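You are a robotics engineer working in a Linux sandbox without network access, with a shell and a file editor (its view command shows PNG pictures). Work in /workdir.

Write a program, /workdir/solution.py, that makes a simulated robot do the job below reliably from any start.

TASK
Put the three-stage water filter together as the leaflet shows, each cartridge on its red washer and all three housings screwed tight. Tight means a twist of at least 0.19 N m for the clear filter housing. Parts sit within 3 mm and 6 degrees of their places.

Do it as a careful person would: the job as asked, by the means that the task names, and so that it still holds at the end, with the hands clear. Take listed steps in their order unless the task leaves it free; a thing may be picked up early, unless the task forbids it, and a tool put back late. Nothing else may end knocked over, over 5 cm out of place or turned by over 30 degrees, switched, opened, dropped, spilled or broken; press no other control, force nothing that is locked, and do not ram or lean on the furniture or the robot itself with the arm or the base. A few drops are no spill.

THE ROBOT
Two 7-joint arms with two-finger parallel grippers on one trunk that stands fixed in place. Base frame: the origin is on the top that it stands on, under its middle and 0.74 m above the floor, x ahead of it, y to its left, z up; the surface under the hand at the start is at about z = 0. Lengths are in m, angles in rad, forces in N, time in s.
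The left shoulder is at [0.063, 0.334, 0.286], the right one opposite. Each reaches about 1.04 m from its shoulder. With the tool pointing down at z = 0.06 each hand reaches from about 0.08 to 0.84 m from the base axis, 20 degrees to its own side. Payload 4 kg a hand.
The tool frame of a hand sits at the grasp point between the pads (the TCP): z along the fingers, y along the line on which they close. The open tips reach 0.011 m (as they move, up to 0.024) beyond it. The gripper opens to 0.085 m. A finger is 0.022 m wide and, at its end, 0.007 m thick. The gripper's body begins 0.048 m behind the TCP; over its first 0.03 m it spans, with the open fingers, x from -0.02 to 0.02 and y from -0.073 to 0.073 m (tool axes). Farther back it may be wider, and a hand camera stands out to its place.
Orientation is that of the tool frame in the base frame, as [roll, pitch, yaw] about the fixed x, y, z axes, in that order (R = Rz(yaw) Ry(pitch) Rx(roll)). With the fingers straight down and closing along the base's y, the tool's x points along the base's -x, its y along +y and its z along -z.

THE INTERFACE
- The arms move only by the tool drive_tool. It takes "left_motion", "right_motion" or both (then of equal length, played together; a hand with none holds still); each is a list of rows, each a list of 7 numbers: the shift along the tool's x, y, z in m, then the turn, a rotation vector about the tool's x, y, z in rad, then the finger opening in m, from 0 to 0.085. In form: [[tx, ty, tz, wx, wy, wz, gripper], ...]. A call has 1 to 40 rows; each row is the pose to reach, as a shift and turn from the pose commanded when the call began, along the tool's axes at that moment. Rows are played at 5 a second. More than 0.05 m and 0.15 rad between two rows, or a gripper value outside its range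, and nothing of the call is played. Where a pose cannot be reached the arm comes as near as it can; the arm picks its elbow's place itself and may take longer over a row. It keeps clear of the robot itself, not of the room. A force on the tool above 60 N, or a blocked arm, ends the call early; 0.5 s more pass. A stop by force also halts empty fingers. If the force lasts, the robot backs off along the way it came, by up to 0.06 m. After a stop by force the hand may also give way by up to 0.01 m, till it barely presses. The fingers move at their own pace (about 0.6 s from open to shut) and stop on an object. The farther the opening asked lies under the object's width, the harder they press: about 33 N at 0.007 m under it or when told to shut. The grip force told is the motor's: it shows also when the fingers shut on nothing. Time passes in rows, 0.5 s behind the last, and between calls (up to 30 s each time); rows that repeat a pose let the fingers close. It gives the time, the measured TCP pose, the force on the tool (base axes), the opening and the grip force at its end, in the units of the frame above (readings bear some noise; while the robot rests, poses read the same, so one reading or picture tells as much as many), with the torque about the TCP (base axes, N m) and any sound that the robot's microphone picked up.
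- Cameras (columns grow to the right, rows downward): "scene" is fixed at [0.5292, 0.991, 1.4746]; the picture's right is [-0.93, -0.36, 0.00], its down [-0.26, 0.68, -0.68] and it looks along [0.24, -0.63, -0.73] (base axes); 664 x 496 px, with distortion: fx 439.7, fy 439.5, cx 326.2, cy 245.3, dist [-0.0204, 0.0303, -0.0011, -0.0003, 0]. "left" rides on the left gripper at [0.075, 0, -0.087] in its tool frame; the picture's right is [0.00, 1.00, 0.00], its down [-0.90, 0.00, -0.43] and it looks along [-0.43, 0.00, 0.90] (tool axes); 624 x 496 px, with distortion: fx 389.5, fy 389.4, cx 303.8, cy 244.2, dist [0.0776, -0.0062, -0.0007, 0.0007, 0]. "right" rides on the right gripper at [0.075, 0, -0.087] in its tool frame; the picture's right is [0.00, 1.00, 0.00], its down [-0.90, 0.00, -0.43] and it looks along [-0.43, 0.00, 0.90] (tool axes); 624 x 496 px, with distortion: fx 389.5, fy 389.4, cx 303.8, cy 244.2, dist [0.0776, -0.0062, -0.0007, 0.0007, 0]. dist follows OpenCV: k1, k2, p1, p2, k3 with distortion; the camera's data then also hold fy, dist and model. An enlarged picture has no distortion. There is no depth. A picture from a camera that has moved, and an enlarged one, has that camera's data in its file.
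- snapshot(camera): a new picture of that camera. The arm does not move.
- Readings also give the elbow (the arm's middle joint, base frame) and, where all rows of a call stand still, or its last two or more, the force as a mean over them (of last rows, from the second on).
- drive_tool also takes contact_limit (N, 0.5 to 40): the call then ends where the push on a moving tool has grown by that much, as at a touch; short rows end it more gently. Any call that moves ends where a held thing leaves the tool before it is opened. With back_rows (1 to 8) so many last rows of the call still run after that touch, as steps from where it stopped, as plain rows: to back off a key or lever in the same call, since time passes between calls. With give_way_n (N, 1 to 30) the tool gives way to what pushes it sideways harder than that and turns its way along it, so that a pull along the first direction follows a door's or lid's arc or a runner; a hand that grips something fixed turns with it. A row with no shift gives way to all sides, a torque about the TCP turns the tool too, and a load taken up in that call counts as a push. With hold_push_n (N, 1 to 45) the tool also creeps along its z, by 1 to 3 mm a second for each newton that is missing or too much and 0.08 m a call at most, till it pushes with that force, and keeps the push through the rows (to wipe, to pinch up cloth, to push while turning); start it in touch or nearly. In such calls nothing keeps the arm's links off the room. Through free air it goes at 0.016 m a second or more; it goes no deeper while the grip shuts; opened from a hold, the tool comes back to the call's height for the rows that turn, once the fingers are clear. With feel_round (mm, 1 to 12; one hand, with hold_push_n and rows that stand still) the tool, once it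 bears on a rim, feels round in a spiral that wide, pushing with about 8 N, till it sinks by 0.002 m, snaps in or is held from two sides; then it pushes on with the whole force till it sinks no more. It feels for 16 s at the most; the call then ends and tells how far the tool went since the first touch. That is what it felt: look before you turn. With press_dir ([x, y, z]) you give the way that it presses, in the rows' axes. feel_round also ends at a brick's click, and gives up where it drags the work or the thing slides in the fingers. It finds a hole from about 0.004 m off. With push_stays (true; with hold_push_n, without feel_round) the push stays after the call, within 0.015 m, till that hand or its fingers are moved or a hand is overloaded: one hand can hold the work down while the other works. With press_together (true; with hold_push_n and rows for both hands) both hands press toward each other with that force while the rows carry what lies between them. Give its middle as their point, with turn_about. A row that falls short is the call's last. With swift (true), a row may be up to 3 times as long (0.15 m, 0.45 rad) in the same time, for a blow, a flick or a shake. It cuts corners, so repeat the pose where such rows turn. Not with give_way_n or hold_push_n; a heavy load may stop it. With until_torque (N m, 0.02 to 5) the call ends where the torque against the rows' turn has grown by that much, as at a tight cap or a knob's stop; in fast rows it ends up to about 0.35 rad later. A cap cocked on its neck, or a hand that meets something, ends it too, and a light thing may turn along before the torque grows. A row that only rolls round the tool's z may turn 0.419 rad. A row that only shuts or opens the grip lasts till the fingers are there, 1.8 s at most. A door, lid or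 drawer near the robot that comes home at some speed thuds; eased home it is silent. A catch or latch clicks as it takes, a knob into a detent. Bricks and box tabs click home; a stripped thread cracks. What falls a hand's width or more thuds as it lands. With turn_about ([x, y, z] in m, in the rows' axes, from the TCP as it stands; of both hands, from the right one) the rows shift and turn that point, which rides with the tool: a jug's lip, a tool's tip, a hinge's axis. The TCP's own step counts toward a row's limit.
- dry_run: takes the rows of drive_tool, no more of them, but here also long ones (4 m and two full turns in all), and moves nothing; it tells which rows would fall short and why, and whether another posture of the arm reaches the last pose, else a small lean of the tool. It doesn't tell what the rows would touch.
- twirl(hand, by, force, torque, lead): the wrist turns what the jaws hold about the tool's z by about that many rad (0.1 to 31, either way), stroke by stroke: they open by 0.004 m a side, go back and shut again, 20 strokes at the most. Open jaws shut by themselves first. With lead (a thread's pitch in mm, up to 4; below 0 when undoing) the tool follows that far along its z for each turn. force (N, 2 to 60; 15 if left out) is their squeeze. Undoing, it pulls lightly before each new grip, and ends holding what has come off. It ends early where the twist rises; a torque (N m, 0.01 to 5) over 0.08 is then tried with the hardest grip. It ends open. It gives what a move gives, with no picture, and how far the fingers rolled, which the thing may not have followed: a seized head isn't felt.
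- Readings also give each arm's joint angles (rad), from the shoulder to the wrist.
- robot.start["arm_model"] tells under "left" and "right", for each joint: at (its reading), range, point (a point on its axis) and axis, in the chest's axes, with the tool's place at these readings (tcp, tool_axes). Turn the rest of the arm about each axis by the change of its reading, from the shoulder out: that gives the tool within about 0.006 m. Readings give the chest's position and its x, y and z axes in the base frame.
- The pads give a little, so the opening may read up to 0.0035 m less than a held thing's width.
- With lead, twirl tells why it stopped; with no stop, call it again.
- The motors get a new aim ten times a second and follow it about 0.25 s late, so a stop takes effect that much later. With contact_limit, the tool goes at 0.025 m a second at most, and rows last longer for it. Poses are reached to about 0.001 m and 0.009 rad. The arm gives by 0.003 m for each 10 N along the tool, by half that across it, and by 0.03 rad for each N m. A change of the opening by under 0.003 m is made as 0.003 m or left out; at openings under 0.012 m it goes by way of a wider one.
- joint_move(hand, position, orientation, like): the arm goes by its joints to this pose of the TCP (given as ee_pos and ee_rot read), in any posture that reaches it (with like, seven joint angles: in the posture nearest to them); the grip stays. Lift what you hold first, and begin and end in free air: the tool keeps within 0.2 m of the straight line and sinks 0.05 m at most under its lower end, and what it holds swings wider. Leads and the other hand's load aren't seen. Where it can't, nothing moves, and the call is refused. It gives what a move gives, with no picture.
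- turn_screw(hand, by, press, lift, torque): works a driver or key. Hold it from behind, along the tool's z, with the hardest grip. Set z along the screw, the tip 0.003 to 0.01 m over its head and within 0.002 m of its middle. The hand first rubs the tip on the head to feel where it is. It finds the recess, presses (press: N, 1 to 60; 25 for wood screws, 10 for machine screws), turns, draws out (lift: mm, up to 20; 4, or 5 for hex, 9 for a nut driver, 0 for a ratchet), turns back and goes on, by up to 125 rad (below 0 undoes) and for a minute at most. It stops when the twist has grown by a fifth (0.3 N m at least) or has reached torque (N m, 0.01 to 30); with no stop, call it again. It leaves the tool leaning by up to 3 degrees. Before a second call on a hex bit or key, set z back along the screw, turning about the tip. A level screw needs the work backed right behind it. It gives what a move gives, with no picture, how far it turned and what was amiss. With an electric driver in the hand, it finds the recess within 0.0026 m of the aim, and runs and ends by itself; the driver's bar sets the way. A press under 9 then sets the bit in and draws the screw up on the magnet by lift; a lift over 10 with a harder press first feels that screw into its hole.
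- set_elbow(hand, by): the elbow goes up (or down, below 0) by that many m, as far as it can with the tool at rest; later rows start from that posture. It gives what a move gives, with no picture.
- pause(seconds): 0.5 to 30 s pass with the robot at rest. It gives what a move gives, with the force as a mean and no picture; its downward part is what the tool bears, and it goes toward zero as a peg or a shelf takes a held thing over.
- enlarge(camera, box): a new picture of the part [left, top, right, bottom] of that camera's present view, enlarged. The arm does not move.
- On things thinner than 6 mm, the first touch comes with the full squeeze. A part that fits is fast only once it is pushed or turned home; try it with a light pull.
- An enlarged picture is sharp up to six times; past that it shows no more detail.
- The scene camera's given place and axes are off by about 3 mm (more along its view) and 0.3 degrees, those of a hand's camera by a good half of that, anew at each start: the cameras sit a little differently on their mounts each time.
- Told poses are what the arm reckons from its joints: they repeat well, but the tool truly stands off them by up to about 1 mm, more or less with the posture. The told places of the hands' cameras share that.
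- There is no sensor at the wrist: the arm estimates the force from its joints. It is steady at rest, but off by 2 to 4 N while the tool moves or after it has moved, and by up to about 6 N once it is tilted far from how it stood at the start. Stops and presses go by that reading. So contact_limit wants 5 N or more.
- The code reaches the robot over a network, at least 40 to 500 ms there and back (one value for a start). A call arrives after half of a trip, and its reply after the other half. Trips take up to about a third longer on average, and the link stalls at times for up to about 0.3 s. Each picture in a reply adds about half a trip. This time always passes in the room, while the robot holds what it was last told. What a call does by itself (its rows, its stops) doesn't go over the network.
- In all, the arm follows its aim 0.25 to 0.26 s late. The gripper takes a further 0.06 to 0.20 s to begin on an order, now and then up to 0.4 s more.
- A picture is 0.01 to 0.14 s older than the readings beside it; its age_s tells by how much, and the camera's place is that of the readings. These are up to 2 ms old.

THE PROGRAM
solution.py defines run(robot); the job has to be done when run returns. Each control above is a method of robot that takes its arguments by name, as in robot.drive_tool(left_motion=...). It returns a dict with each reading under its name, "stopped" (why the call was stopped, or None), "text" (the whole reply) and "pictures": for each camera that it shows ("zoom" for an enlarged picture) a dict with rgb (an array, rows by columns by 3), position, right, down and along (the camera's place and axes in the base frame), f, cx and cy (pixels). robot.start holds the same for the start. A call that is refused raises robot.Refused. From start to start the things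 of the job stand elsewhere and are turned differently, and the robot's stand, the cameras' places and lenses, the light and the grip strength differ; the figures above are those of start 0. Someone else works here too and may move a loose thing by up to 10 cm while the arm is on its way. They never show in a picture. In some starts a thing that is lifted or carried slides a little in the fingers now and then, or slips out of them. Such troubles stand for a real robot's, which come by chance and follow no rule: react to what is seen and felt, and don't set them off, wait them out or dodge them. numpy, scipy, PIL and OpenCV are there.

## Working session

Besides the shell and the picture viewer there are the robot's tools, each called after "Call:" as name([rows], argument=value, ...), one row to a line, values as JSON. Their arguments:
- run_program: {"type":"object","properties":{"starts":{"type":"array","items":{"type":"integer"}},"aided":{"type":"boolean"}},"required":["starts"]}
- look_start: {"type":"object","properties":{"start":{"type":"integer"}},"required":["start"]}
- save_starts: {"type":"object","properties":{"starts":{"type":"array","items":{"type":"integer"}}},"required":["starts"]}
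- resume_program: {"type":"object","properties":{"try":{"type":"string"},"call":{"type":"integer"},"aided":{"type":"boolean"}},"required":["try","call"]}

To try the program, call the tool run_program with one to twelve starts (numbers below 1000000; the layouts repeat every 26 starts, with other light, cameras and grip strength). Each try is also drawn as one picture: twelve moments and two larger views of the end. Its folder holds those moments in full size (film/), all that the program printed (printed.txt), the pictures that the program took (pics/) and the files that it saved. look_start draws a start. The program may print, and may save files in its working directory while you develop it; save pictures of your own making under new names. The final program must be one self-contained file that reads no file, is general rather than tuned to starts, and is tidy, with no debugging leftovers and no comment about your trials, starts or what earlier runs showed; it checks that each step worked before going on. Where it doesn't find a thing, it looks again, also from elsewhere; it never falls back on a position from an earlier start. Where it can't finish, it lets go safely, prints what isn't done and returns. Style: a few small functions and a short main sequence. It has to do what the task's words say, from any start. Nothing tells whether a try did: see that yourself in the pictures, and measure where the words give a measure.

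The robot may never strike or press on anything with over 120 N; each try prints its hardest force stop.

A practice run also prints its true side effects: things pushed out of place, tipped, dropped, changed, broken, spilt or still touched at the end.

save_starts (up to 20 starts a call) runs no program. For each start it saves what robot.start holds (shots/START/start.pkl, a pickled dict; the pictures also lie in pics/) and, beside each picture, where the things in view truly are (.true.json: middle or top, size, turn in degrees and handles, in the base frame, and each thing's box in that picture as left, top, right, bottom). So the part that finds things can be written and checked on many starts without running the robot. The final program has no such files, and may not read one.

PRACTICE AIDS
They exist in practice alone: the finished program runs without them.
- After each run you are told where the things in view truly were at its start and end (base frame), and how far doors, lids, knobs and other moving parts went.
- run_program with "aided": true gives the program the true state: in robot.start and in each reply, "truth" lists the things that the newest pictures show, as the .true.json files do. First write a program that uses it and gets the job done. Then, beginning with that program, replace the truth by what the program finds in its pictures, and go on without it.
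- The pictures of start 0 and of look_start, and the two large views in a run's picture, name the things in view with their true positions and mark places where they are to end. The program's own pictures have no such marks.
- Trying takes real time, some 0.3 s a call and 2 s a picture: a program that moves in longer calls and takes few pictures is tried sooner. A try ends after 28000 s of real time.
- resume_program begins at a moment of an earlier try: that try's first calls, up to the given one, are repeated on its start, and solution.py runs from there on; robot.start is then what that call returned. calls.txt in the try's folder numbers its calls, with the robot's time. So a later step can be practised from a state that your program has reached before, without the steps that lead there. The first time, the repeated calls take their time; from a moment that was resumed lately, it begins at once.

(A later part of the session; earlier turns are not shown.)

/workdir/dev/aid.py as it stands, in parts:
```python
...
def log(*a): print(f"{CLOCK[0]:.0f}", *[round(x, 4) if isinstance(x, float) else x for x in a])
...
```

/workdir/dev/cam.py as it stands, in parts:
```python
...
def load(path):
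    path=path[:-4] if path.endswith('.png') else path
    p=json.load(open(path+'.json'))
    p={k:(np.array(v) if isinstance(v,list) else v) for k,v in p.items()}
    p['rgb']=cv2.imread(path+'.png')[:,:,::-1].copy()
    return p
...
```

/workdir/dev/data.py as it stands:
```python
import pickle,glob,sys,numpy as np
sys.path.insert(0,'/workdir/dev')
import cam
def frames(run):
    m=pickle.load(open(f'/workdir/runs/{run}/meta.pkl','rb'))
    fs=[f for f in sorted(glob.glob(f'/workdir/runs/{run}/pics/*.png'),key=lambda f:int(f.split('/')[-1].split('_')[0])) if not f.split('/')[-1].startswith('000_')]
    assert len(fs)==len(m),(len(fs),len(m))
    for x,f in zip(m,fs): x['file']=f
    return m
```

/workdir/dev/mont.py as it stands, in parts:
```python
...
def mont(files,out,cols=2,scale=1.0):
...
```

Call:
run_program(starts=[1,3,4,6,7,8,9,10,11,13,15,16], aided=true)

```text
start 1: the program ran to its end; ended at 589 s after 359 calls; force stops 0; side effects: none; picture: runs/019_start1/film.png
truly, at the start (base frame, m): water filter base middle [0.23, -0.198, 0.106], turned -93.0 degrees; red sealing washer middle [0.132, 0.185, 0.016], turned -90.0 degrees; red sealing washer middle [0.132, 0.045, 0.016], turned -90.0 degrees; white sediment cartridge middle [0.225, 0.115, 0.054], turned -90.0 degrees; black carbon cartridge middle [0.225, 0.045, 0.054], turned -90.0 degrees; orange resin cartridge middle [0.225, 0.185, 0.054], turned -90.0 degrees; clear filter housing middle [0.27, -0.512, 0.065], turned -82.0 degrees; clear filter housing middle [0.19, -0.586, 0.065], turned -82.0 degrees; water filter leaflet middle [0.491, -0.27, 0.133], turned -94.0 degrees; housing tray middle [0.225, -0.518, 0.007], turned -82.0 degrees
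truly, at the end (base frame, m): water filter base middle [0.23, -0.198, 0.106], turned -93.0 degrees; red sealing washer middle [0.231, -0.173, 0.055], turned -121.0 degrees; red sealing washer middle [0.235, -0.088, 0.055], turned -104.0 degrees; white sediment cartridge middle [0.235, -0.088, 0.107], turned -105.0 degrees; black carbon cartridge middle [0.232, -0.173, 0.107], turned -75.0 degrees; orange resin cartridge middle [0.227, -0.258, 0.107], turned 30.0 degrees; clear filter housing middle [0.227, -0.258, 0.101], turned 23.0 degrees; clear filter housing middle [0.231, -0.173, 0.101], turned -7.0 degrees; clear filter housing middle [0.235, -0.088, 0.101], turned 38.0 degrees; rack crank middle [0.3, 0.39, 0.492], turned to 0.0 degrees (shut 0.0, open 1080.0); cartridge tray middle [0.18, 0.115, 0.01], turned -90.0 degrees; water filter leaflet middle [0.491, -0.27, 0.133], turned -94.0 degrees
truly, parts that move: rack crank turns from 0 (shut) to 1080 (open) degrees: 0 at the start, 0 to 0 on the way, 0 at the end
9 0.16 [ 2.025  0.641  1.609  2.22  -0.74   1.086 -1.045] [-1.  -0.5 -0.8] None
578  stroke 15.71 0.04 [ 2.025  0.641  1.611  2.218 -0.74   1.087 -1.049] [-0.8 -0.2 -0.5] None
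584  stroke 18.33 -0.26 [ 0.702  0.218 -0.279  2.171  0.086  0.77   0.056] [-0.5  0.7  0.1] stopped in row 4 (right hand): the torque grew by the amount
586   nudges [0.44, 0.91]
587 turned 18.8288
589 ('screwed', 0) [([0.227, -0.258, 0.101], 23.0), ([0.231, -0.173, 0.101], -7.0), ([0.235, -0.088, 0.101], 38.0)]
589 DONE

start 3: the program ran to its end; ended at 584 s after 375 calls; force stops 0; side effects: none; picture: runs/019_start3/film.png
truly, at the start (base frame, m): water filter base middle [0.213, -0.192, 0.106], turned -91.0 degrees; red sealing washer middle [0.175, 0.176, 0.016], turned -90.0 degrees; red sealing washer middle [0.175, 0.106, 0.016], turned -90.0 degrees; clear filter housing middle [0.163, -0.45, 0.065], turned -87.0 degrees; clear filter housing middle [0.256, -0.507, 0.065], turned -87.0 degrees; clear filter housing middle [0.169, -0.574, 0.065], turned -87.0 degrees; housing tray middle [0.211, -0.509, 0.007], turned -87.0 degrees; water filter leaflet middle [0.472, -0.229, 0.133], turned -96.0 degrees; rack crank middle [0.3, 0.39, 0.492], turned to 0.0 degrees (shut 0.0, open 1080.0); cartridge tray middle [0.223, 0.106, 0.01], turned -90.0 degrees
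truly, at the end (base frame, m): water filter base middle [0.213, -0.192, 0.106], turned -90.0 degrees; red sealing washer middle [0.212, -0.252, 0.055], turned 150.0 degrees; red sealing washer middle [0.213, -0.167, 0.055], turned -164.0 degrees; red sealing washer middle [0.213, -0.082, 0.055], turned -131.0 degrees; white sediment cartridge middle [0.213, -0.082, 0.107], turned -164.0 degrees; black carbon cartridge middle [0.213, -0.167, 0.107], turned -101.0 degrees; orange resin cartridge middle [0.213, -0.252, 0.107], turned 31.0 degrees; clear filter housing middle [0.212, -0.252, 0.101], turned 35.0 degrees; clear filter housing middle [0.213, -0.167, 0.101], turned -12.0 degrees; clear filter housing middle [0.213, -0.082, 0.101], turned 34.0 degrees; rack crank middle [0.3, 0.39, 0.492], turned to 0.0 degrees (shut 0.0, open 1080.0); cartridge tray middle [0.223, 0.106, 0.01], turned -90.0 degrees; water filter leaflet middle [0.472, -0.229, 0.133], turned -96.0 degrees
truly, parts that move: rack crank turns from 0 (shut) to 1080 (open) degrees: 0 at the start, 0 to 0 on the way, 0 at the end
0.03 [ 1.958  0.319  1.185  2.234 -0.407  0.831 -2.08 ] [-1.7 -0.5 -1.5] None
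573  stroke 15.71 -0.07 [ 1.948  0.304  1.162  2.236 -0.386  0.82  -2.105] [-1.7 -0.8 -0.8] None
580  stroke 18.33 -0.31 [ 0.408  0.26  -0.723  2.185  0.251  0.773 -0.703] [-0.6  1.  -0.4] stopped in row 4 (right hand): the torque grew by the amount
581   nudges [0.26, 1.18]
582 turned 18.7882
583 ('screwed', 0) [([0.212, -0.252, 0.101], 35.0), ([0.213, -0.167, 0.101], -12.0), ([0.213, -0.082, 0.101], 34.0)]
583 DONE

start 4: the program ran to its end; ended at 624 s after 375 calls; force stops 0; side effects: none; picture: runs/019_start4/film.png
truly, at the start (base frame, m): water filter base middle [0.209, -0.193, 0.106], turned -85.0 degrees; red sealing washer middle [0.133, 0.188, 0.016], turned -89.0 degrees; red sealing washer middle [0.134, 0.118, 0.016], turned -89.0 degrees; red sealing washer middle [0.136, 0.048, 0.016], turned -89.0 degrees; white sediment cartridge middle [0.227, 0.12, 0.054], turned -89.0 degrees; black carbon cartridge middle [0.229, 0.05, 0.054], turned -89.0 degrees; orange resin cartridge middle [0.226, 0.19, 0.054], turned -89.0 degrees; clear filter housing middle [0.195, -0.422, 0.065], turned -92.0 degrees; clear filter housing middle [0.283, -0.488, 0.065], turned -92.0 degrees; clear filter housing middle [0.191, -0.546, 0.065], turned -92.0 degrees; water filter leaflet middle [0.509, -0.15, 0.133], turned -89.0 degrees; housing tray middle [0.238, -0.486, 0.007], turned -92.0 degrees
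truly, at the end (base frame, m): water filter base middle [0.21, -0.193, 0.106], turned -85.0 degrees; red sealing washer middle [0.216, -0.253, 0.055], turned 74.0 degrees; red sealing washer middle [0.207, -0.168, 0.055], turned -138.0 degrees; red sealing washer middle [0.201, -0.084, 0.055], turned -90.0 degrees; white sediment cartridge middle [0.201, -0.083, 0.107], turned -89.0 degrees; black carbon cartridge middle [0.208, -0.169, 0.107], turned 1.0 degrees; orange resin cartridge middle [0.215, -0.252, 0.107], turned 31.0 degrees; clear filter housing middle [0.215, -0.253, 0.101], turned -3.0 degrees; clear filter housing middle [0.208, -0.168, 0.101], turned -3.0 degrees; clear filter housing middle [0.201, -0.083, 0.101], turned 30.0 degrees; cartridge tray middle [0.182, 0.119, 0.01], turned -89.0 degrees; water filter leaflet middle [0.509, -0.15, 0.133], turned -89.0 degrees; housing tray middle [0.238, -0.486, 0.007], turned -92.0 degrees
-0.15 [ 0.496  0.979 -1.447  1.744  1.     1.374  1.787] [ 0.5  0.5 -0.8] None
613  stroke 15.71 -0.1 [ 0.49   0.976 -1.447  1.749  0.998  1.367  1.789] [ 0.4  1.  -1. ] None
619  stroke 18.33 -0.2 [ 1.525  0.476  0.408  1.778 -0.23   0.93   0.789] [1.2 0.1 0.3] stopped in row 5 (left hand): the torque grew by the amount 
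621   nudges [0.36, 0.42, 0.72]
622 turned 18.877
624 ('screwed', 0) [([0.215, -0.253, 0.101], -3.0), ([0.208, -0.168, 0.101], -3.0), ([0.201, -0.083, 0.101], 30.0)]
624 DONE

start 6: the program ran to its end; ended at 616 s after 372 calls; force stops 0; side effects: none; picture: runs/019_start6/film.png
truly, at the start (base frame, m): water filter base middle [0.199, -0.177, 0.106], turned -86.0 degrees; red sealing washer middle [0.132, 0.185, 0.016], turned -90.0 degrees; red sealing washer middle [0.132, 0.045, 0.016], turned -90.0 degrees; white sediment cartridge middle [0.225, 0.115, 0.054], turned -90.0 degrees; black carbon cartridge middle [0.225, 0.045, 0.054], turned -90.0 degrees; orange resin cartridge middle [0.225, 0.185, 0.054], turned -90.0 degrees; clear filter housing middle [0.198, -0.465, 0.065], turned -89.0 degrees; clear filter housing middle [0.289, -0.526, 0.065], turned -89.0 degrees; clear filter housing middle [0.2, -0.589, 0.065], turned -89.0 degrees; water filter leaflet middle [0.485, -0.138, 0.133], turned -100.0 degrees; housing tray middle [0.244, -0.526, 0.007], turned -89.0 degrees
truly, at the end (base frame, m): water filter base middle [0.199, -0.177, 0.106], turned -86.0 degrees; red sealing washer middle [0.203, -0.236, 0.055], turned 73.0 degrees; red sealing washer middle [0.196, -0.152, 0.055], turned -151.0 degrees; red sealing washer middle [0.191, -0.066, 0.055], turned -91.0 degrees; white sediment cartridge middle [0.191, -0.068, 0.107], turned -90.0 degrees; black carbon cartridge middle [0.197, -0.152, 0.107], turned 15.0 degrees; orange resin cartridge middle [0.204, -0.237, 0.107], turned 31.0 degrees; clear filter housing middle [0.203, -0.237, 0.101], turned 33.0 degrees; clear filter housing middle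 [0.197, -0.152, 0.101], turned 0.0 degrees; clear filter housing middle [0.191, -0.067, 0.101], turned 31.0 degrees; rack crank middle [0.3, 0.39, 0.492], turned to 0.0 degrees (shut 0.0, open 1080.0); cartridge tray middle [0.18, 0.115, 0.01], turned -90.0 degrees; water filter leaflet middle [0.485, -0.138, 0.133], turned -100.0 degrees
truly, parts that move: rack crank turns from 0 (shut) to 1080 (open) degrees: 0 at the start, 0 to 0 on the way, 0 at the end
 13.09 0.1 [ 2.028  0.305  1.148  2.229 -0.386  0.822 -1.677] [-0.  -0.  -0.5] None
605  stroke 15.71 0.05 [ 2.026  0.309  1.154  2.227 -0.393  0.824 -1.67 ] [ 0.3 -0.1 -0.5] None
612  stroke 18.33 -0.31 [ 0.515  0.255 -0.702  2.185  0.241  0.77  -0.405] [0.4 0.5 0.1] stopped in row 5 (right hand): the torque grew by the amount
614   nudges [0.27, 0.98]
615 turned 18.9398
616 ('screwed', 0) [([0.203, -0.237, 0.101], 33.0), ([0.197, -0.152, 0.101], 0.0), ([0.191, -0.067, 0.101], 31.0)]
616 DONE

start 7: the program ran to its end; ended at 581 s after 358 calls; force stops 0; side effects: none; picture: runs/019_start7/film.png
truly, at the start (base frame, m): water filter base middle [0.202, 0.197, 0.106], turned -87.0 degrees; red sealing washer middle [0.191, 0.573, 0.016], turned -96.0 degrees; red sealing washer middle [0.184, 0.504, 0.016], turned -96.0 degrees; red sealing washer middle [0.177, 0.434, 0.016], turned -96.0 degrees; white sediment cartridge middle [0.276, 0.494, 0.054], turned -96.0 degrees; black carbon cartridge middle [0.269, 0.425, 0.054], turned -96.0 degrees; orange resin cartridge middle [0.283, 0.564, 0.054], turned -96.0 degrees; clear filter housing middle [0.17, -0.053, 0.065], turned -97.0 degrees; clear filter housing middle [0.252, -0.125, 0.065], turned -97.0 degrees;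 clear filter housing middle [0.155, -0.176, 0.065], turned -97.0 degrees; water filter leaflet middle [0.524, 0.213, 0.133], turned -94.0 degrees; housing tray middle [0.207, -0.12, 0.007], turned -97.0 degrees; cartridge tray middle [0.231, 0.499, 0.01], turned -96.0 degrees
truly, at the end (base frame, m): water filter base middle [0.202, 0.197, 0.106], turned -87.0 degrees; red sealing washer middle [0.205, 0.137, 0.055], turned 128.0 degrees; red sealing washer middle [0.201, 0.222, 0.055], turned 159.0 degrees; red sealing washer middle [0.197, 0.307, 0.055], turned 159.0 degrees; white sediment cartridge middle [0.197, 0.307, 0.107], turned -155.0 degrees; black carbon cartridge middle [0.2, 0.223, 0.107], turned -156.0 degrees; orange resin cartridge middle [0.205, 0.138, 0.107], turned 144.0 degrees; clear filter housing middle [0.205, 0.137, 0.101], turned 38.0 degrees; clear filter housing middle [0.201, 0.222, 0.101], turned 173.0 degrees; clear filter housing middle [0.197, 0.307, 0.101], turned 143.0 degrees; cartridge tray middle [0.231, 0.499, 0.01], turned -96.0 degrees; water filter leaflet middle [0.524, 0.213, 0.133], turned -94.0 degrees
.57 0.15 [ 1.667  1.059  0.972  0.846 -0.815  1.524 -2.314] [ 0.3  1.  -1.5] None
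568  stroke 14.66 0.2 [ 1.672  1.056  0.974  0.857 -0.813  1.513 -2.309] [ 0.3  0.8 -1.8] None
577  stroke 16.76 -0.15 [ 1.326  0.953 -0.086  0.82   0.07   1.367 -2.674] [ 0.4  0.4 -1.7] stopped in row 15 (right hand): the torque grew by the amoun
578   nudges [0.53, 0.81]
580 turned 18.8466
581 ('screwed', 0) [([0.205, 0.137, 0.101], 38.0), ([0.201, 0.222, 0.101], 173.0), ([0.197, 0.307, 0.101], 143.0)]
581 DONE

start 8: the program ran to its end; ended at 607 s after 403 calls; force stops 0; side effects: none; picture: runs/019_start8/film.png
truly, at the start (base frame, m): water filter base middle [0.224, -0.199, 0.106], turned -97.0 degrees; red sealing washer middle [0.132, 0.045, 0.016], turned -90.0 degrees; white sediment cartridge middle [0.225, 0.115, 0.054], turned -90.0 degrees; black carbon cartridge middle [0.225, 0.045, 0.054], turned -90.0 degrees; orange resin cartridge middle [0.225, 0.185, 0.054], turned -90.0 degrees; clear filter housing middle [0.191, -0.453, 0.065], turned -102.0 degrees; clear filter housing middle [0.266, -0.532, 0.065], turned -102.0 degrees; clear filter housing middle [0.165, -0.574, 0.065], turned -102.0 degrees; water filter leaflet middle [0.491, -0.18, 0.133], turned -97.0 degrees; housing tray middle [0.222, -0.523, 0.007], turned -102.0 degrees
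truly, at the end (base frame, m): water filter base middle [0.224, -0.199, 0.106], turned -97.0 degrees; red sealing washer middle [0.217, -0.258, 0.055], turned 67.0 degrees; red sealing washer middle [0.226, -0.174, 0.055], turned -137.0 degrees; red sealing washer middle [0.238, -0.089, 0.055], turned -90.0 degrees; white sediment cartridge middle [0.238, -0.09, 0.107], turned -105.0 degrees; black carbon cartridge middle [0.226, -0.174, 0.107], turned -75.0 degrees; orange resin cartridge middle [0.217, -0.258, 0.107], turned 33.0 degrees; clear filter housing middle [0.216, -0.258, 0.101], turned 7.0 degrees; clear filter housing middle [0.227, -0.174, 0.101], turned -42.0 degrees; clear filter housing middle [0.169, -0.571, 0.065], turned -106.0 degrees; water filter leaflet middle [0.491, -0.18, 0.133], turned -97.0 degrees; cartridge tray middle [0.18, 0.115, 0.01], turned -90.0 degrees; housing tray middle [0.222, -0.523, 0.007], turned -102.0 degrees
.9 -0.1 -0.8] None
606 turned 31.4159
607 ('screwed', 0) [([0.216, -0.258, 0.101], 7.0), ([0.227, -0.174, 0.101], -42.0)]
607 Traceback (most recent call last):
  File "solution.py", line 654, in run
    try: job(robot); log("DONE")
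         ~~~^^^^^^^
  File "solution.py", line 593, in job
    screw(arms, bench, stage)
    ~~~~~^^^^^^^^^^^^^^^^^^^^
  File "solution.py", line 553, in screw
    raise Trouble("the housing does not come tight")
<run_path>.Trouble: the housing does not come tight

start 9: the program ran to its end; ended at 417 s after 254 calls; force stops 0; side effects: filter housing1 is still touched; picture: runs/019_start9/film.png
truly, at the start (base frame, m): water filter base middle [0.241, -0.194, 0.106], turned -105.0 degrees; red sealing washer middle [0.175, 0.187, 0.016], turned -90.0 degrees; red sealing washer middle [0.176, 0.117, 0.016], turned -90.0 degrees; red sealing washer middle [0.176, 0.047, 0.016], turned -90.0 degrees; white sediment cartridge middle [0.269, 0.118, 0.054], turned -90.0 degrees; orange resin cartridge middle [0.268, 0.188, 0.054], turned -90.0 degrees; clear filter housing middle [0.156, -0.447, 0.065], turned -93.0 degrees; clear filter housing middle [0.243, -0.513, 0.065], turned -93.0 degrees; clear filter housing middle [0.15, -0.571, 0.065], turned -93.0 degrees; water filter leaflet middle [0.512, -0.307, 0.133], turned -94.0 degrees; cartridge tray middle [0.224, 0.118, 0.01], turned -90.0 degrees; housing tray middle [0.198, -0.511, 0.007], turned -93.0 degrees; rack crank middle [0.3, 0.39, 0.492], turned to 0.0 degrees (shut 0.0, open 1080.0)
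truly, at the end (base frame, m): water filter base middle [0.241, -0.194, 0.106], turned -105.0 degrees; red sealing washer middle [0.226, -0.252, 0.055], turned 91.0 degrees; red sealing washer middle [0.248, -0.169, 0.055], turned 111.0 degrees; white sediment cartridge middle [0.27, -0.087, 0.107], turned -89.0 degrees; black carbon cartridge middle [0.249, -0.17, 0.107], turned -105.0 degrees; orange resin cartridge middle [0.226, -0.252, 0.107], turned 10.0 degrees; clear filter housing middle [0.226, -0.252, 0.101], turned 17.0 degrees; clear filter housing middle [0.248, -0.17, 0.11], turned -21.0 degrees; clear filter housing middle [0.15, -0.571, 0.065], turned -93.0 degrees; rack crank middle [0.3, 0.39, 0.492], turned to 0.0 degrees (shut 0.0, open 1080.0); water filter leaflet middle [0.512, -0.307, 0.133], turned -94.0 degrees; cartridge tray middle [0.224, 0.118, 0.01], turned -90.0 degrees; housing tray middle [0.198, -0.511, 0.007], turned -93.0 degrees
truly, parts that move: rack crank turns from 0 (shut) to 1080 (open) degrees: 0 at the start, 0 to 0 on the way, 0 at the end
ile "solution.py", line 654, in run
    try: job(robot); log("DONE")
         ~~~^^^^^^^
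  File "solution.py", line 579, in job
    fit(arms, bench, kind, stage)
    ~~~^^^^^^^^^^^^^^^^^^^^^^^^^^
  File "solution.py", line 563, in fit
    place(arm, bench, part, stage, over_socket)
    ~~~~~^^^^^^^^^^^^^^^^^^^^^^^^^^^^^^^^^^^^^^
  File "solution.py", line 511, in place
    raise Trouble(f"the {kind.name} does not go onto its socket")
<run_path>.Trouble: the housing does not go onto its socket

start 10: the program ran to its end; ended at 640 s after 373 calls; force stops 0; side effects: none; picture: runs/019_start10/film.png
truly, at the start (base frame, m): water filter base middle [0.19, -0.19, 0.106], turned -90.0 degrees; red sealing washer middle [0.154, 0.172, 0.016], turned -91.0 degrees; red sealing washer middle [0.153, 0.102, 0.016], turned -91.0 degrees; red sealing washer middle [0.151, 0.032, 0.016], turned -91.0 degrees; white sediment cartridge middle [0.245, 0.1, 0.054], turned -91.0 degrees; black carbon cartridge middle [0.244, 0.03, 0.054], turned -91.0 degrees; orange resin cartridge middle [0.247, 0.17, 0.054], turned -91.0 degrees; clear filter housing middle [0.203, -0.452, 0.065], turned -109.0 degrees; clear filter housing middle [0.268, -0.54, 0.065], turned -109.0 degrees; clear filter housing middle [0.163, -0.57, 0.065], turned -109.0 degrees; water filter leaflet middle [0.518, -0.193, 0.133], turned -82.0 degrees; housing tray middle [0.226, -0.525, 0.007], turned -109.0 degrees; rack crank middle [0.3, 0.39, 0.492], turned to 0.0 degrees (shut 0.0, open 1080.0)
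truly, at the end (base frame, m): water filter base middle [0.191, -0.189, 0.106], turned -90.0 degrees; red sealing washer middle [0.19, -0.249, 0.055], turned 133.0 degrees; red sealing washer middle [0.19, -0.165, 0.055], turned -166.0 degrees; red sealing washer middle [0.191, -0.08, 0.055], turned -83.0 degrees; white sediment cartridge middle [0.191, -0.08, 0.107], turned -90.0 degrees; black carbon cartridge middle [0.19, -0.165, 0.107], turned -61.0 degrees; orange resin cartridge middle [0.191, -0.249, 0.107], turned 9.0 degrees; clear filter housing middle [0.191, -0.249, 0.101], turned -49.0 degrees; clear filter housing middle [0.191, -0.164, 0.101], turned -18.0 degrees; clear filter housing middle [0.191, -0.079, 0.101], turned 8.0 degrees; cartridge tray middle [0.2, 0.101, 0.01], turned -91.0 degrees; water filter leaflet middle [0.518, -0.193, 0.133], turned -82.0 degrees; housing tray middle [0.226, -0.525, 0.007], turned -109.0 degrees
truly, parts that move: rack crank turns from 0 (shut) to 1080 (open) degrees: 0 at the start, 0 to 0 on the way, 0 at the end
09 0.06 [ 0.501  0.946 -1.421  1.77   0.974  1.33   1.782] [ 0.9 -0.3 -1.4] None
629  stroke 15.71 0.2 [ 0.506  0.946 -1.419  1.761  0.97   1.339  1.782] [ 1.1 -0.5 -0.9] None
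636  stroke 18.33 -0.24 [ 1.573  0.473  0.447  1.794 -0.244  0.937  0.812] [ 1.5 -0.3  0.1] stopped in row 5 (left hand): the torque grew by the amount 
638   nudges [0.37, 0.63]
639 turned 18.876
640 ('screwed', 0) [([0.191, -0.249, 0.101], -49.0), ([0.191, -0.164, 0.101], -18.0), ([0.191, -0.079, 0.101], 8.0)]
640 DONE

start 11: the program ran to its end; ended at 364 s after 253 calls; force stops 0; side effects: none; picture: runs/019_start11/film.png
truly, at the start (base frame, m): water filter base middle [0.208, -0.195, 0.106], turned -83.0 degrees; red sealing washer middle [0.174, 0.174, 0.016], turned -91.0 degrees; red sealing washer middle [0.173, 0.104, 0.016], turned -91.0 degrees; red sealing washer middle [0.172, 0.034, 0.016], turned -91.0 degrees; white sediment cartridge middle [0.266, 0.103, 0.054], turned -91.0 degrees; black carbon cartridge middle [0.265, 0.033, 0.054], turned -91.0 degrees; orange resin cartridge middle [0.267, 0.173, 0.054], turned -91.0 degrees; clear filter housing middle [0.135, -0.433, 0.065], turned -90.0 degrees; clear filter housing middle [0.225, -0.495, 0.065], turned -90.0 degrees; clear filter housing middle [0.135, -0.557, 0.065], turned -90.0 degrees; water filter leaflet middle [0.459, -0.259, 0.133], turned -106.0 degrees; housing tray middle [0.18, -0.495, 0.007], turned -90.0 degrees
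truly, at the end (base frame, m): water filter base middle [0.208, -0.194, 0.106], turned -83.0 degrees; red sealing washer middle [0.215, -0.254, 0.055], turned 148.0 degrees; red sealing washer middle [0.205, -0.17, 0.055], turned -180.0 degrees; red sealing washer middle [0.195, -0.086, 0.055], turned -135.0 degrees; white sediment cartridge middle [0.195, -0.085, 0.107], turned -135.0 degrees; black carbon cartridge middle [0.205, -0.169, 0.107], turned -150.0 degrees; orange resin cartridge middle [0.216, -0.254, 0.107], turned -120.0 degrees; clear filter housing middle [0.215, -0.254, 0.101], turned 30.0 degrees; clear filter housing middle [0.189, -0.577, 0.039], turned -15.0 degrees; clear filter housing middle [0.135, -0.557, 0.065], turned -90.0 degrees; rack crank middle [0.3, 0.39, 0.492], turned to 0.0 degrees (shut 0.0, open 1080.0); housing tray middle [0.18, -0.495, 0.007], turned -90.0 degrees; water filter leaflet middle [0.459, -0.259, 0.133], turned -106.0 degrees
truly, parts that move: rack crank turns from 0 (shut) to 1080 (open) degrees: 0 at the start, 0 to 0 on the way, 0 at the end
sured one)

During handling of the above exception, another exception occurred:

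Traceback (most recent call last):
  File "solution.py", line 654, in run
    try: job(robot); log("DONE")
         ~~~^^^^^^^
  File "solution.py", line 591, in job
    refresh(bench, views)
    ~~~~~~~^^^^^^^^^^^^^^
  File "solution.py", line 626, in refresh
    if t.get("tilt"): log("TILTED", t); raise RuntimeError("lying")
                                        ^^^^^^^^^^^^^^^^^^^^^^^^^^^
RuntimeError: lying

start 13: the program ran to its end; ended at 642 s after 367 calls; force stops 0; side effects: none; picture: runs/019_start13/film.png
truly, at the start (base frame, m): water filter base middle [0.204, -0.183, 0.106], turned -87.0 degrees; red sealing washer middle [0.132, 0.185, 0.016], turned -90.0 degrees; red sealing washer middle [0.132, 0.115, 0.016], turned -90.0 degrees; red sealing washer middle [0.132, 0.045, 0.016], turned -90.0 degrees; white sediment cartridge middle [0.225, 0.115, 0.054], turned -90.0 degrees; black carbon cartridge middle [0.225, 0.045, 0.054], turned -90.0 degrees; orange resin cartridge middle [0.225, 0.185, 0.054], turned -90.0 degrees; clear filter housing middle [0.252, -0.503, 0.065], turned -86.0 degrees; water filter leaflet middle [0.514, -0.088, 0.133], turned -81.0 degrees; housing tray middle [0.207, -0.506, 0.007], turned -86.0 degrees
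truly, at the end (base frame, m): water filter base middle [0.203, -0.182, 0.106], turned -86.0 degrees; red sealing washer middle [0.207, -0.243, 0.055], turned 66.0 degrees; red sealing washer middle [0.201, -0.158, 0.055], turned -139.0 degrees; red sealing washer middle [0.197, -0.072, 0.055], turned -90.0 degrees; white sediment cartridge middle [0.197, -0.073, 0.107], turned -90.0 degrees; black carbon cartridge middle [0.202, -0.158, 0.107], turned 1.0 degrees; orange resin cartridge middle [0.207, -0.243, 0.107], turned 31.0 degrees; clear filter housing middle [0.207, -0.242, 0.101], turned 35.0 degrees; clear filter housing middle [0.201, -0.158, 0.101], turned 4.0 degrees; clear filter housing middle [0.196, -0.073, 0.101], turned 34.0 degrees; cartridge tray middle [0.18, 0.115, 0.01], turned -90.0 degrees; water filter leaflet middle [0.514, -0.088, 0.133], turned -81.0 degrees
09 0.02 [ 2.18   0.545  1.553  2.244 -0.67   1.    -1.792] [-0.8  0.3 -1.1] None
631  stroke 15.71 0.15 [ 2.185  0.552  1.567  2.248 -0.679  1.004 -1.78 ] [-0.8 -0.5 -0.8] None
637  stroke 18.33 -0.09 [ 0.794  0.199 -0.333  2.203  0.096  0.749 -0.623] [-0.5  0.8 -0.2] stopped in row 5 (right hand): the torque grew by the amount
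639   nudges [0.35, 1.13]
640 turned 18.8271
642 ('screwed', 0) [([0.207, -0.242, 0.101], 35.0), ([0.201, -0.158, 0.101], 4.0), ([0.196, -0.073, 0.101], 34.0)]
642 DONE

start 15: the program ran to its end; ended at 755 s after 387 calls; force stops 0; side effects: none; picture: runs/019_start15/film.png
truly, at the start (base frame, m): water filter base middle [0.195, -0.202, 0.106], turned -88.0 degrees; red sealing washer middle [0.143, 0.19, 0.016], turned -90.0 degrees; red sealing washer middle [0.142, 0.05, 0.016], turned -90.0 degrees; white sediment cartridge middle [0.235, 0.12, 0.054], turned -90.0 degrees; black carbon cartridge middle [0.235, 0.05, 0.054], turned -90.0 degrees; orange resin cartridge middle [0.236, 0.19, 0.054], turned -90.0 degrees; clear filter housing middle [0.213, -0.45, 0.065], turned -112.0 degrees; clear filter housing middle [0.274, -0.541, 0.065], turned -112.0 degrees; clear filter housing middle [0.167, -0.565, 0.065], turned -112.0 degrees; housing tray middle [0.232, -0.525, 0.007], turned -112.0 degrees; water filter leaflet middle [0.524, -0.247, 0.133], turned -84.0 degrees; rack crank middle [0.3, 0.39, 0.492], turned to 0.0 degrees (shut 0.0, open 1080.0)
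truly, at the end (base frame, m): water filter base middle [0.197, -0.202, 0.106], turned -89.0 degrees; red sealing washer middle [0.198, -0.263, 0.055], turned 73.0 degrees; red sealing washer middle [0.194, -0.093, 0.055], turned -91.0 degrees; white sediment cartridge middle [0.194, -0.092, 0.107], turned -90.0 degrees; black carbon cartridge middle [0.196, -0.177, 0.107], turned 0.0 degrees; orange resin cartridge middle [0.198, -0.263, 0.107], turned 14.0 degrees; clear filter housing middle [0.198, -0.262, 0.101], turned -52.0 degrees; clear filter housing middle [0.196, -0.177, 0.101], turned -18.0 degrees; clear filter housing middle [0.194, -0.092, 0.101], turned 8.0 degrees; cartridge tray middle [0.19, 0.12, 0.01], turned -90.0 degrees; water filter leaflet middle [0.524, -0.247, 0.133], turned -84.0 degrees; housing tray middle [0.232, -0.524, 0.007], turned -112.0 degrees
truly, parts that move: rack crank turns from 0 (shut) to 1080 (open) degrees: 0 at the start, 0 to 0 on the way, 0 at the end
 1.728  1.026  1.398  1.747] [ 1.1  1.4 -0.5] None
736  stroke 15.71 0.0 [ 0.52   1.004 -1.47   1.723  1.021  1.401  1.759] [ 1.2  1.5 -0. ] None
743  stroke 18.33 -0.21 [ 1.571  0.49   0.447  1.761 -0.257  0.942  0.585] [1.8 0.3 1.1] stopped in row 3 (left hand): the torque grew by the amount 
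752   nudges [0.2, 0.21, 0.31, 0.24, 0.21, 0.27, 0.5, 0.6]
753 turned 18.832
755 ('screwed', 0) [([0.198, -0.262, 0.101], -52.0), ([0.196, -0.177, 0.101], -18.0), ([0.194, -0.092, 0.101], 8.0)]
755 DONE

start 16: the program ran to its end; ended at 602 s after 363 calls; force stops 0; side effects: none; picture: runs/019_start16/film.png
truly, at the start (base frame, m): water filter base middle [0.206, -0.204, 0.106], turned -86.0 degrees; red sealing washer middle [0.158, 0.181, 0.016], turned -91.0 degrees; red sealing washer middle [0.158, 0.111, 0.016], turned -91.0 degrees; red sealing washer middle [0.157, 0.041, 0.016], turned -91.0 degrees; white sediment cartridge middle [0.251, 0.11, 0.054], turned -91.0 degrees; black carbon cartridge middle [0.25, 0.04, 0.054], turned -91.0 degrees; orange resin cartridge middle [0.251, 0.18, 0.054], turned -91.0 degrees; clear filter housing middle [0.171, -0.459, 0.065], turned -99.0 degrees; clear filter housing middle [0.251, -0.534, 0.065], turned -99.0 degrees; clear filter housing middle [0.153, -0.582, 0.065], turned -99.0 degrees; water filter leaflet middle [0.488, -0.153, 0.133], turned -91.0 degrees; rack crank middle [0.3, 0.39, 0.492], turned to 0.0 degrees (shut 0.0, open 1080.0); housing tray middle [0.207, -0.527, 0.007], turned -99.0 degrees
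truly, at the end (base frame, m): water filter base middle [0.207, -0.204, 0.106], turned -87.0 degrees; red sealing washer middle [0.21, -0.264, 0.055], turned 95.0 degrees; red sealing washer middle [0.2, -0.095, 0.055], turned -90.0 degrees; white sediment cartridge middle [0.199, -0.093, 0.107], turned -91.0 degrees; black carbon cartridge middle [0.204, -0.178, 0.107], turned -1.0 degrees; orange resin cartridge middle [0.211, -0.263, 0.107], turned 34.0 degrees; clear filter housing middle [0.21, -0.263, 0.101], turned -4.0 degrees; clear filter housing middle [0.205, -0.179, 0.101], turned -23.0 degrees; clear filter housing middle [0.2, -0.094, 0.101], turned 21.0 degrees; cartridge tray middle [0.206, 0.111, 0.01], turned -91.0 degrees; water filter leaflet middle [0.488, -0.153, 0.133], turned -91.0 degrees; housing tray middle [0.207, -0.527, 0.007], turned -99.0 degrees
truly, parts that move: rack crank turns from 0 (shut) to 1080 (open) degrees: 0 at the start, 0 to 0 on the way, 0 at the end
e 13.09 0.19 [ 0.529  0.93  -1.36   1.707  0.941  1.321  1.847] [ 0.8  0.7 -0.3] None
591  stroke 15.71 0.04 [ 0.532  0.927 -1.353  1.707  0.941  1.318  1.84 ] [ 1.3  0.4 -1. ] None
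598  stroke 18.33 -0.19 [ 1.606  0.513  0.525  1.745 -0.307  0.969  0.843] [1.7 0.4 0.2] stopped in row 5 (left hand): the torque grew by the amount 
599   nudges [0.43, 0.57]
601 turned 18.865
602 ('screwed', 0) [([0.21, -0.263, 0.101], -4.0), ([0.205, -0.179, 0.101], -23.0), ([0.2, -0.094, 0.101], 21.0)]
602 DONE
```

```bash
cd /workdir/runs; grep -H -E "TROUBLE|TILTED|base changed|felt" 019_*/printed.txt | cut -c1-260; echo; for s in 8 9; do echo == $s; grep -v stroke 019_start$s/printed.txt | grep -A14 "== housing [01]" | cut -c1-220 | tail -22; done; echo; grep -H " load " 019_*/printed.txt | grep -v "(0, " | cut -c1-200
```

```text
019_start1/printed.txt:73 felt [-0.0008 -0.0003  0.0021]
019_start10/printed.txt:89 felt [0.0008 0.001  0.003 ]
019_start10/printed.txt:145 felt [-0.0004  0.0011  0.0051]
019_start10/printed.txt:462 base changed [0.    0.001 0.   ]
019_start11/printed.txt:128 felt [-0.0016  0.0014  0.006 ]
019_start11/printed.txt:150 base changed [0.    0.001 0.   ]
019_start11/printed.txt:348 TROUBLE the right hand was stopped (stopped in row 4 (right hand): the held thing left the tool; the commanded pose is now the measured one)
019_start11/printed.txt:364 TILTED {'name': 'clear filter housing', 'centre': [0.189, -0.577, 0.039], 'size': [0.056, 0.055, 0.122], 'yaw': -15.0, 'tilt': 83, 'foot_top_z': [-0.005, 0.082]}
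019_start11/printed.txt:    if t.get("tilt"): log("TILTED", t); raise RuntimeError("lying")
019_start13/printed.txt:80 felt [-0.0011  0.0014  0.0035]
019_start13/printed.txt:120 felt [-0.0003  0.0001  0.004 ]
019_start13/printed.txt:323 base changed [0.     0.     0.0175]
019_start13/printed.txt:435 base changed [ 0.      0.     -0.0175]
019_start13/printed.txt:462 base changed [0.     0.     0.0175]
019_start15/printed.txt:117 felt [ 0.0005 -0.0005  0.0027]
019_start15/printed.txt:356 base changed [ 0.    -0.001  0.   ]
019_start15/printed.txt:672 base changed [0.001 0.    0.   ]
019_start3/printed.txt:124 felt [0.     0.0003 0.0067]
019_start3/printed.txt:388 base changed [0.001 0.    0.   ]
019_start3/printed.txt:412 base changed [-0.001  0.     0.   ]
019_start4/printed.txt:114 felt [-0.0023  0.0009  0.0025]
019_start4/printed.txt:141 base changed [-0.001  0.     0.   ]
019_start4/printed.txt:163 felt [ 0.0021 -0.0017  0.005 ]
019_start4/printed.txt:419 base changed [0.001 0.    0.   ]
019_start6/printed.txt:143 felt [0.     0.0012 0.0042]
019_start7/printed.txt:78 felt [-0.0004 -0.0008  0.0084]
019_start8/printed.txt:459 TROUBLE the right hand was stopped (stopped in row 4 (right hand): the held thing left the tool; the commanded pose is now the measured one)
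019_start8/printed.txt:476 TROUBLE neither arm can take the housing to its socket
019_start8/printed.txt:486 TROUBLE neither arm can take the housing to its socket
019_start9/printed.txt:73 felt [-0.0014 -0.0002  0.0025]
019_start9/printed.txt:416 felt [-0.0014 -0.0011  0.005 ]
019_start9/printed.txt:416 TROUBLE the housing does not go onto its socket

== 8
358 in hand [-0.0001 -0.0005  0.0001] 0.0547
367 lowered housing 1 0.0003 [0.0006 0.0001 0.0003]
370 fitted [-0.      0.0002  0.    ]
370 screw left 150.0
441   nudges [0.23, 0.53, 0.84]
442 turned 18.916
443 ('screwed', 1) [([0.216, -0.258, 0.101], 7.0), ([0.227, -0.174, 0.101], -42.0)]
443 == housing 0 right 10
458 gripped 0.0561 [-0.0002 -0.0001 -0.0009]
459 TROUBLE the right hand was stopped (stopped in row 4 (right hand): the held thing left the tool; the commanded pose is now the measured one)
476 TROUBLE neither arm can take the housing to its socket
486 TROUBLE neither arm can take the housing to its socket
497 screw left 150.0
606 turned 31.4159
607 ('screwed', 0) [([0.216, -0.258, 0.101], 7.0), ([0.227, -0.174, 0.101], -42.0)]
607 Traceback (most recent call last):
  File "solution.py", line 654, in run
    try: job(robot); log("DONE")
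         ~~~^^^^^^^
  File "solution.py", line 593, in job
    screw(arms, bench, stage)
    ~~~~~^^^^^^^^^^^^^^^^^^^^
== 9
366 == housing 1 right 20
382 gripped 0.0545 [-0.0001 -0.0004  0.0003]
390 load [(0, [0.052, 0.057]), (0, [0.057, 0.157]), (1, [0.171, 0.294])]
390 in hand [0.0002 0.0007 0.0001] 0.0545
399 lowered housing 1 0.0051 [-0.0017 -0.0015  0.0051]
416 felt [-0.0014 -0.0011  0.005 ]
416 TROUBLE the housing does not go onto its socket
416 Traceback (most recent call last):
  File "solution.py", line 654, in run
    try: job(robot); log("DONE")
         ~~~^^^^^^^
  File "solution.py", line 579, in job
    fit(arms, bench, kind, stage)
    ~~~^^^^^^^^^^^^^^^^^^^^^^^^^^
  File "solution.py", line 563, in fit

019_start1/printed.txt:92 load [(1, [0.087, 0.092])]
019_start1/printed.txt:131 load [(2, [0.086, 0.093])]
019_start1/printed.txt:161 load [(1, [0.085, 0.186])]
019_start10/printed.txt:67 load [(1, [0.087, 0.093])]
019_start10/printed.txt:109 load [(1, [0.086, 0.092])]
019_start11/printed.txt:54 load [(1, [0.086, 0.092])]
019_start11/printed.txt:116 load [(2, [0.087, 0.093])]
019_start11/printed.txt:173 load [(1, [0.078, 0.179])]
019_start13/printed.txt:69 load [(1, [0.087, 0.093])]
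019_start13/printed.txt:111 load [(1, [0.088, 0.093])]
019_start15/printed.txt:75 load [(3, [0.087, 0.094])]
019_start15/printed.txt:109 load [(1, [0.087, 0.093])]
019_start15/printed.txt:159 load [(1, [0.087, 0.093])]
019_start15/printed.txt:193 load [(1, [0.085, 0.185])]
019_start15/printed.txt:279 load [(1, [0.085, 0.186])]
019_start16/printed.txt:54 load [(1, [0.086, 0.092])]
019_start16/printed.txt:80 load [(1, [0.087, 0.093])]
019_start16/printed.txt:121 load [(1, [0.086, 0.092])]
019_start3/printed.txt:55 load [(2, [0.087, 0.094])]
019_start3/printed.txt:90 load [(1, [0.087, 0.094])]
019_start3/printed.txt:161 load [(1, [0.085, 0.185])]
019_start3/printed.txt:193 load [(1, [0.084, 0.185])]
019_start4/printed.txt:59 load [(2, [0.086, 0.093])]
019_start6/printed.txt:64 load [(1, [0.087, 0.092])]
019_start6/printed.txt:102 load [(1, [0.087, 0.093])]
019_start6/printed.txt:133 load [(1, [0.086, 0.091])]
019_start6/printed.txt:240 load [(1, [0.084, 0.185])]
019_start7/printed.txt:105 load [(1, [0.085, 0.091])]
019_start8/printed.txt:89 load [(1, [0.087, 0.092])]
019_start8/printed.txt:117 load [(2, [0.087, 0.093])]
019_start9/printed.txt:61 load [(1, [0.087, 0.092])]
019_start9/printed.txt:103 load [(2, [0.089, 0.096])]
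019_start9/printed.txt:133 load [(1, [0.086, 0.092])]
```

```bash
cd /workdir/dev; cat > t5.py <<'E'
import pickle,glob,numpy as np,sys
for f in sorted(glob.glob('/workdir/runs/01[789]_*/meta.pkl')):
    M=pickle.load(open(f,'rb'));seen={};out=[]
    for m in M:
        for t in m['truth'] or []:
            c=np.array(t['centre']);k=t['name']
            if 'crank' in k: continue
            L=seen.setdefault(k,[])
            if all(np.linalg.norm(c-o)>0.003 for o in L):
                L.append(c)
                foot=t['foot_top_z'][0]
                if m['tag']!='survey' and foot<0.03 and len(L)>(3 if 'washer' in k or 'filter housing' in k else 1): out.append((m['tag'],k,c.tolist()))
    print(f.split('/')[-2],out)
E
python3 t5.py | cut -c1-400; grep -H "in hand" ../runs/019*/printed.txt | awk '{gsub(/[\[\]]/," ");x=$4<0?-$4:$4;y=$5<0?-$5:$5;z=$6<0?-$6:$6; if(x>0.0015||y>0.0015||z>0.002)print}'
```

```text
017_start14 []
017_start19 []
018_start0 [(('trouble',), 'orange resin cartridge', [0.606, -0.377, 0.057])]
018_start12 []
018_start19 [(('trouble',), 'white sediment cartridge', [0.284, 0.473, 0.029])]
018_start2 []
018_start35 []
018_start5 []
019_start1 []
019_start10 []
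019_start11 [(('trouble',), 'clear filter housing', [0.187, -0.582, 0.043])]
019_start13 []
019_start15 []
019_start16 []
019_start3 []
019_start4 []
019_start6 []
019_start7 []
019_start8 [(('trouble',), 'clear filter housing', [0.161, -0.57, 0.068])]
019_start9 []
../runs/019_start10/printed.txt:245 in hand  -0.0021  0.0006 -0.0003  0.0392
../runs/019_start10/printed.txt:438 in hand  -0.0021 -0.0011 -0.0037  0.0547
../runs/019_start10/printed.txt:553 in hand  -0.0012 -0.0002 -0.0057  0.0545
../runs/019_start11/printed.txt:173 in hand   0.      0.0003 -0.0062  0.0381
../runs/019_start13/printed.txt:297 in hand  -0.0023 -0.0005 -0.0028  0.0544
../runs/019_start16/printed.txt:80 in hand  -0.0016 -0.0003  0.0009  0.0388
../runs/019_start3/printed.txt:90 in hand  -0.0017 -0.0009 -0.0001  0.04
../runs/019_start3/printed.txt:506 in hand  -0.      0.0004 -0.0024  0.0548
../runs/019_start4/printed.txt:254 in hand   0.0016  0.0001 -0.0005  0.0393
../runs/019_start8/printed.txt:237 in hand   0.0016  0.0004 -0.0009  0.0551
```

```bash
cd /workdir/dev; python3 - <<'E'
import data,mont
F=data.frames('019_start11');G=data.frames('019_start8')
i=[k for k,f in enumerate(F) if f['tag']==('trouble',)][0]
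j=[k for k,f in enumerate(G) if f['tag']==('trouble',)][0]
mont.mont([f['file'] for f in F[i-1:i+5]+G[j-1:j+1]],'/tmp/m1.png',4,0.75)
E
grep -B3 -A3 "left the tool" ../runs/019_start11/calls.txt | cut -c1-200; grep -n "gripped\|TROUBLE" ../runs/019_start11/printed.txt | tail -3
```

```text
41:221 gripped 0.0551 [ 0.     -0.0004  0.0002]
63:347 gripped 0.0548 [-0.0002  0.0006  0.0005]
64:348 TROUBLE the right hand was stopped (stopped in row 4 (right hand): the held thing left the tool; the commanded pose is now the measured one)
```

View /tmp/m1.png

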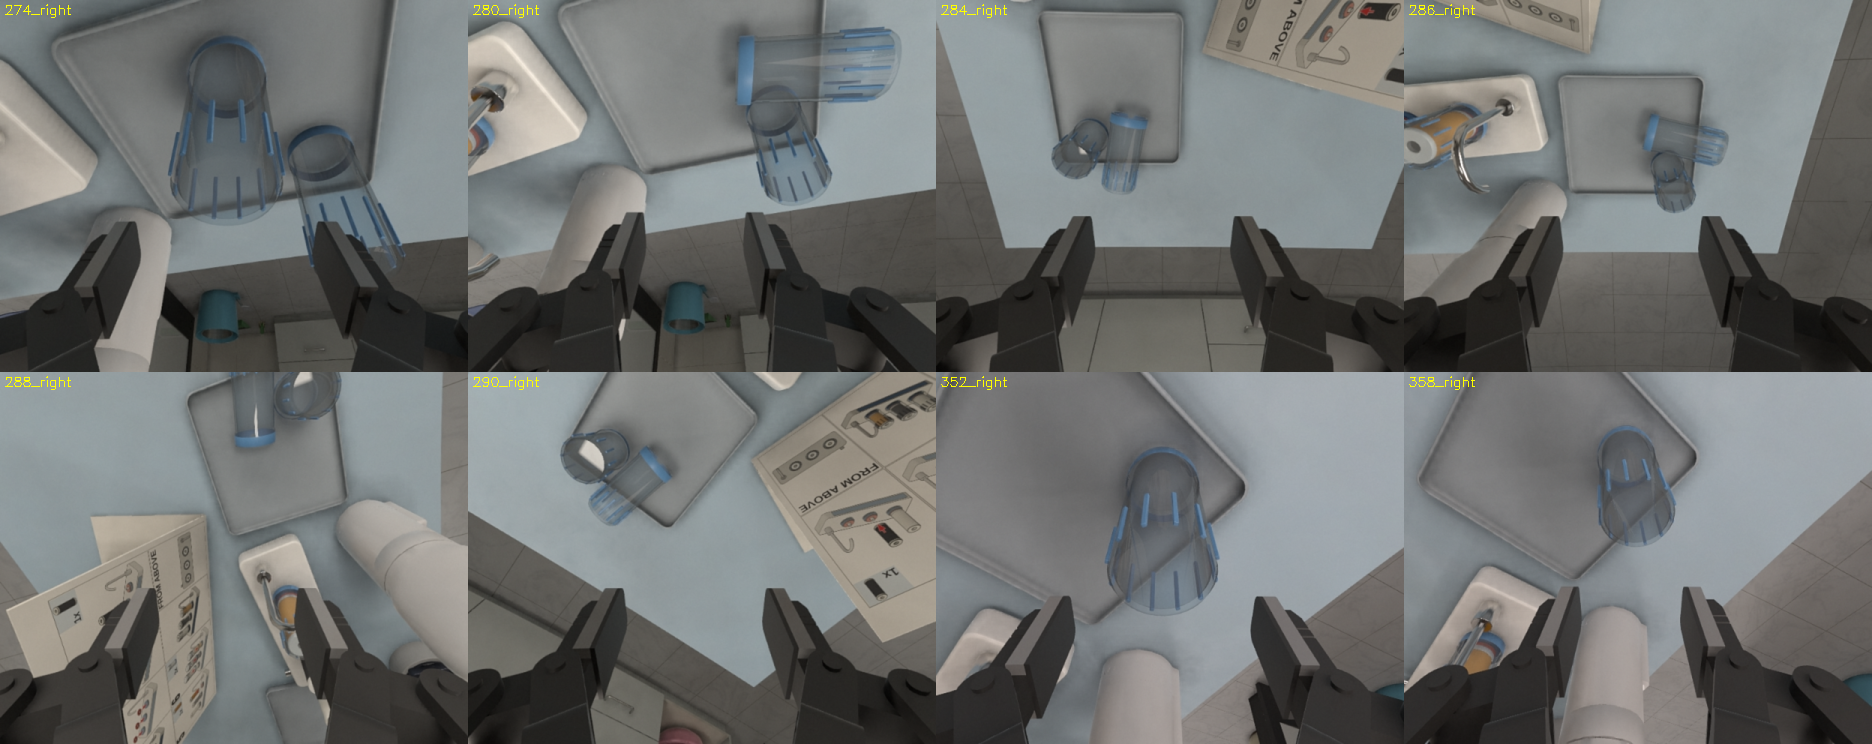

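```bash
cd /workdir/dev
python3 - <<'E'
import data,mont,cv2,numpy as np
def ch(f):
    rgb=cv2.imread(f)[:,:,::-1].astype(np.float32)
    l=np.log(cv2.GaussianBlur(rgb,(0,0),0.9)+10)
    R,G,B=l.transpose(2,0,1)
    g=lambda a,s:cv2.cvtColor(np.clip(128+(a-np.median(a))*s,0,255).astype(np.uint8),cv2.COLOR_GRAY2BGR)
    return [cv2.imread(f),g(R+B-2*G,400),g(B-R,300)]
ims=[]
for r,i in(('019_start8',9),('019_start7',6),('018_start2',2)):
    F=data.frames(r);ims+=ch(F[i]['file'])
mont.mont(ims,'/tmp/m1.png',3,1.0)
E
```

```text
(no output)
```

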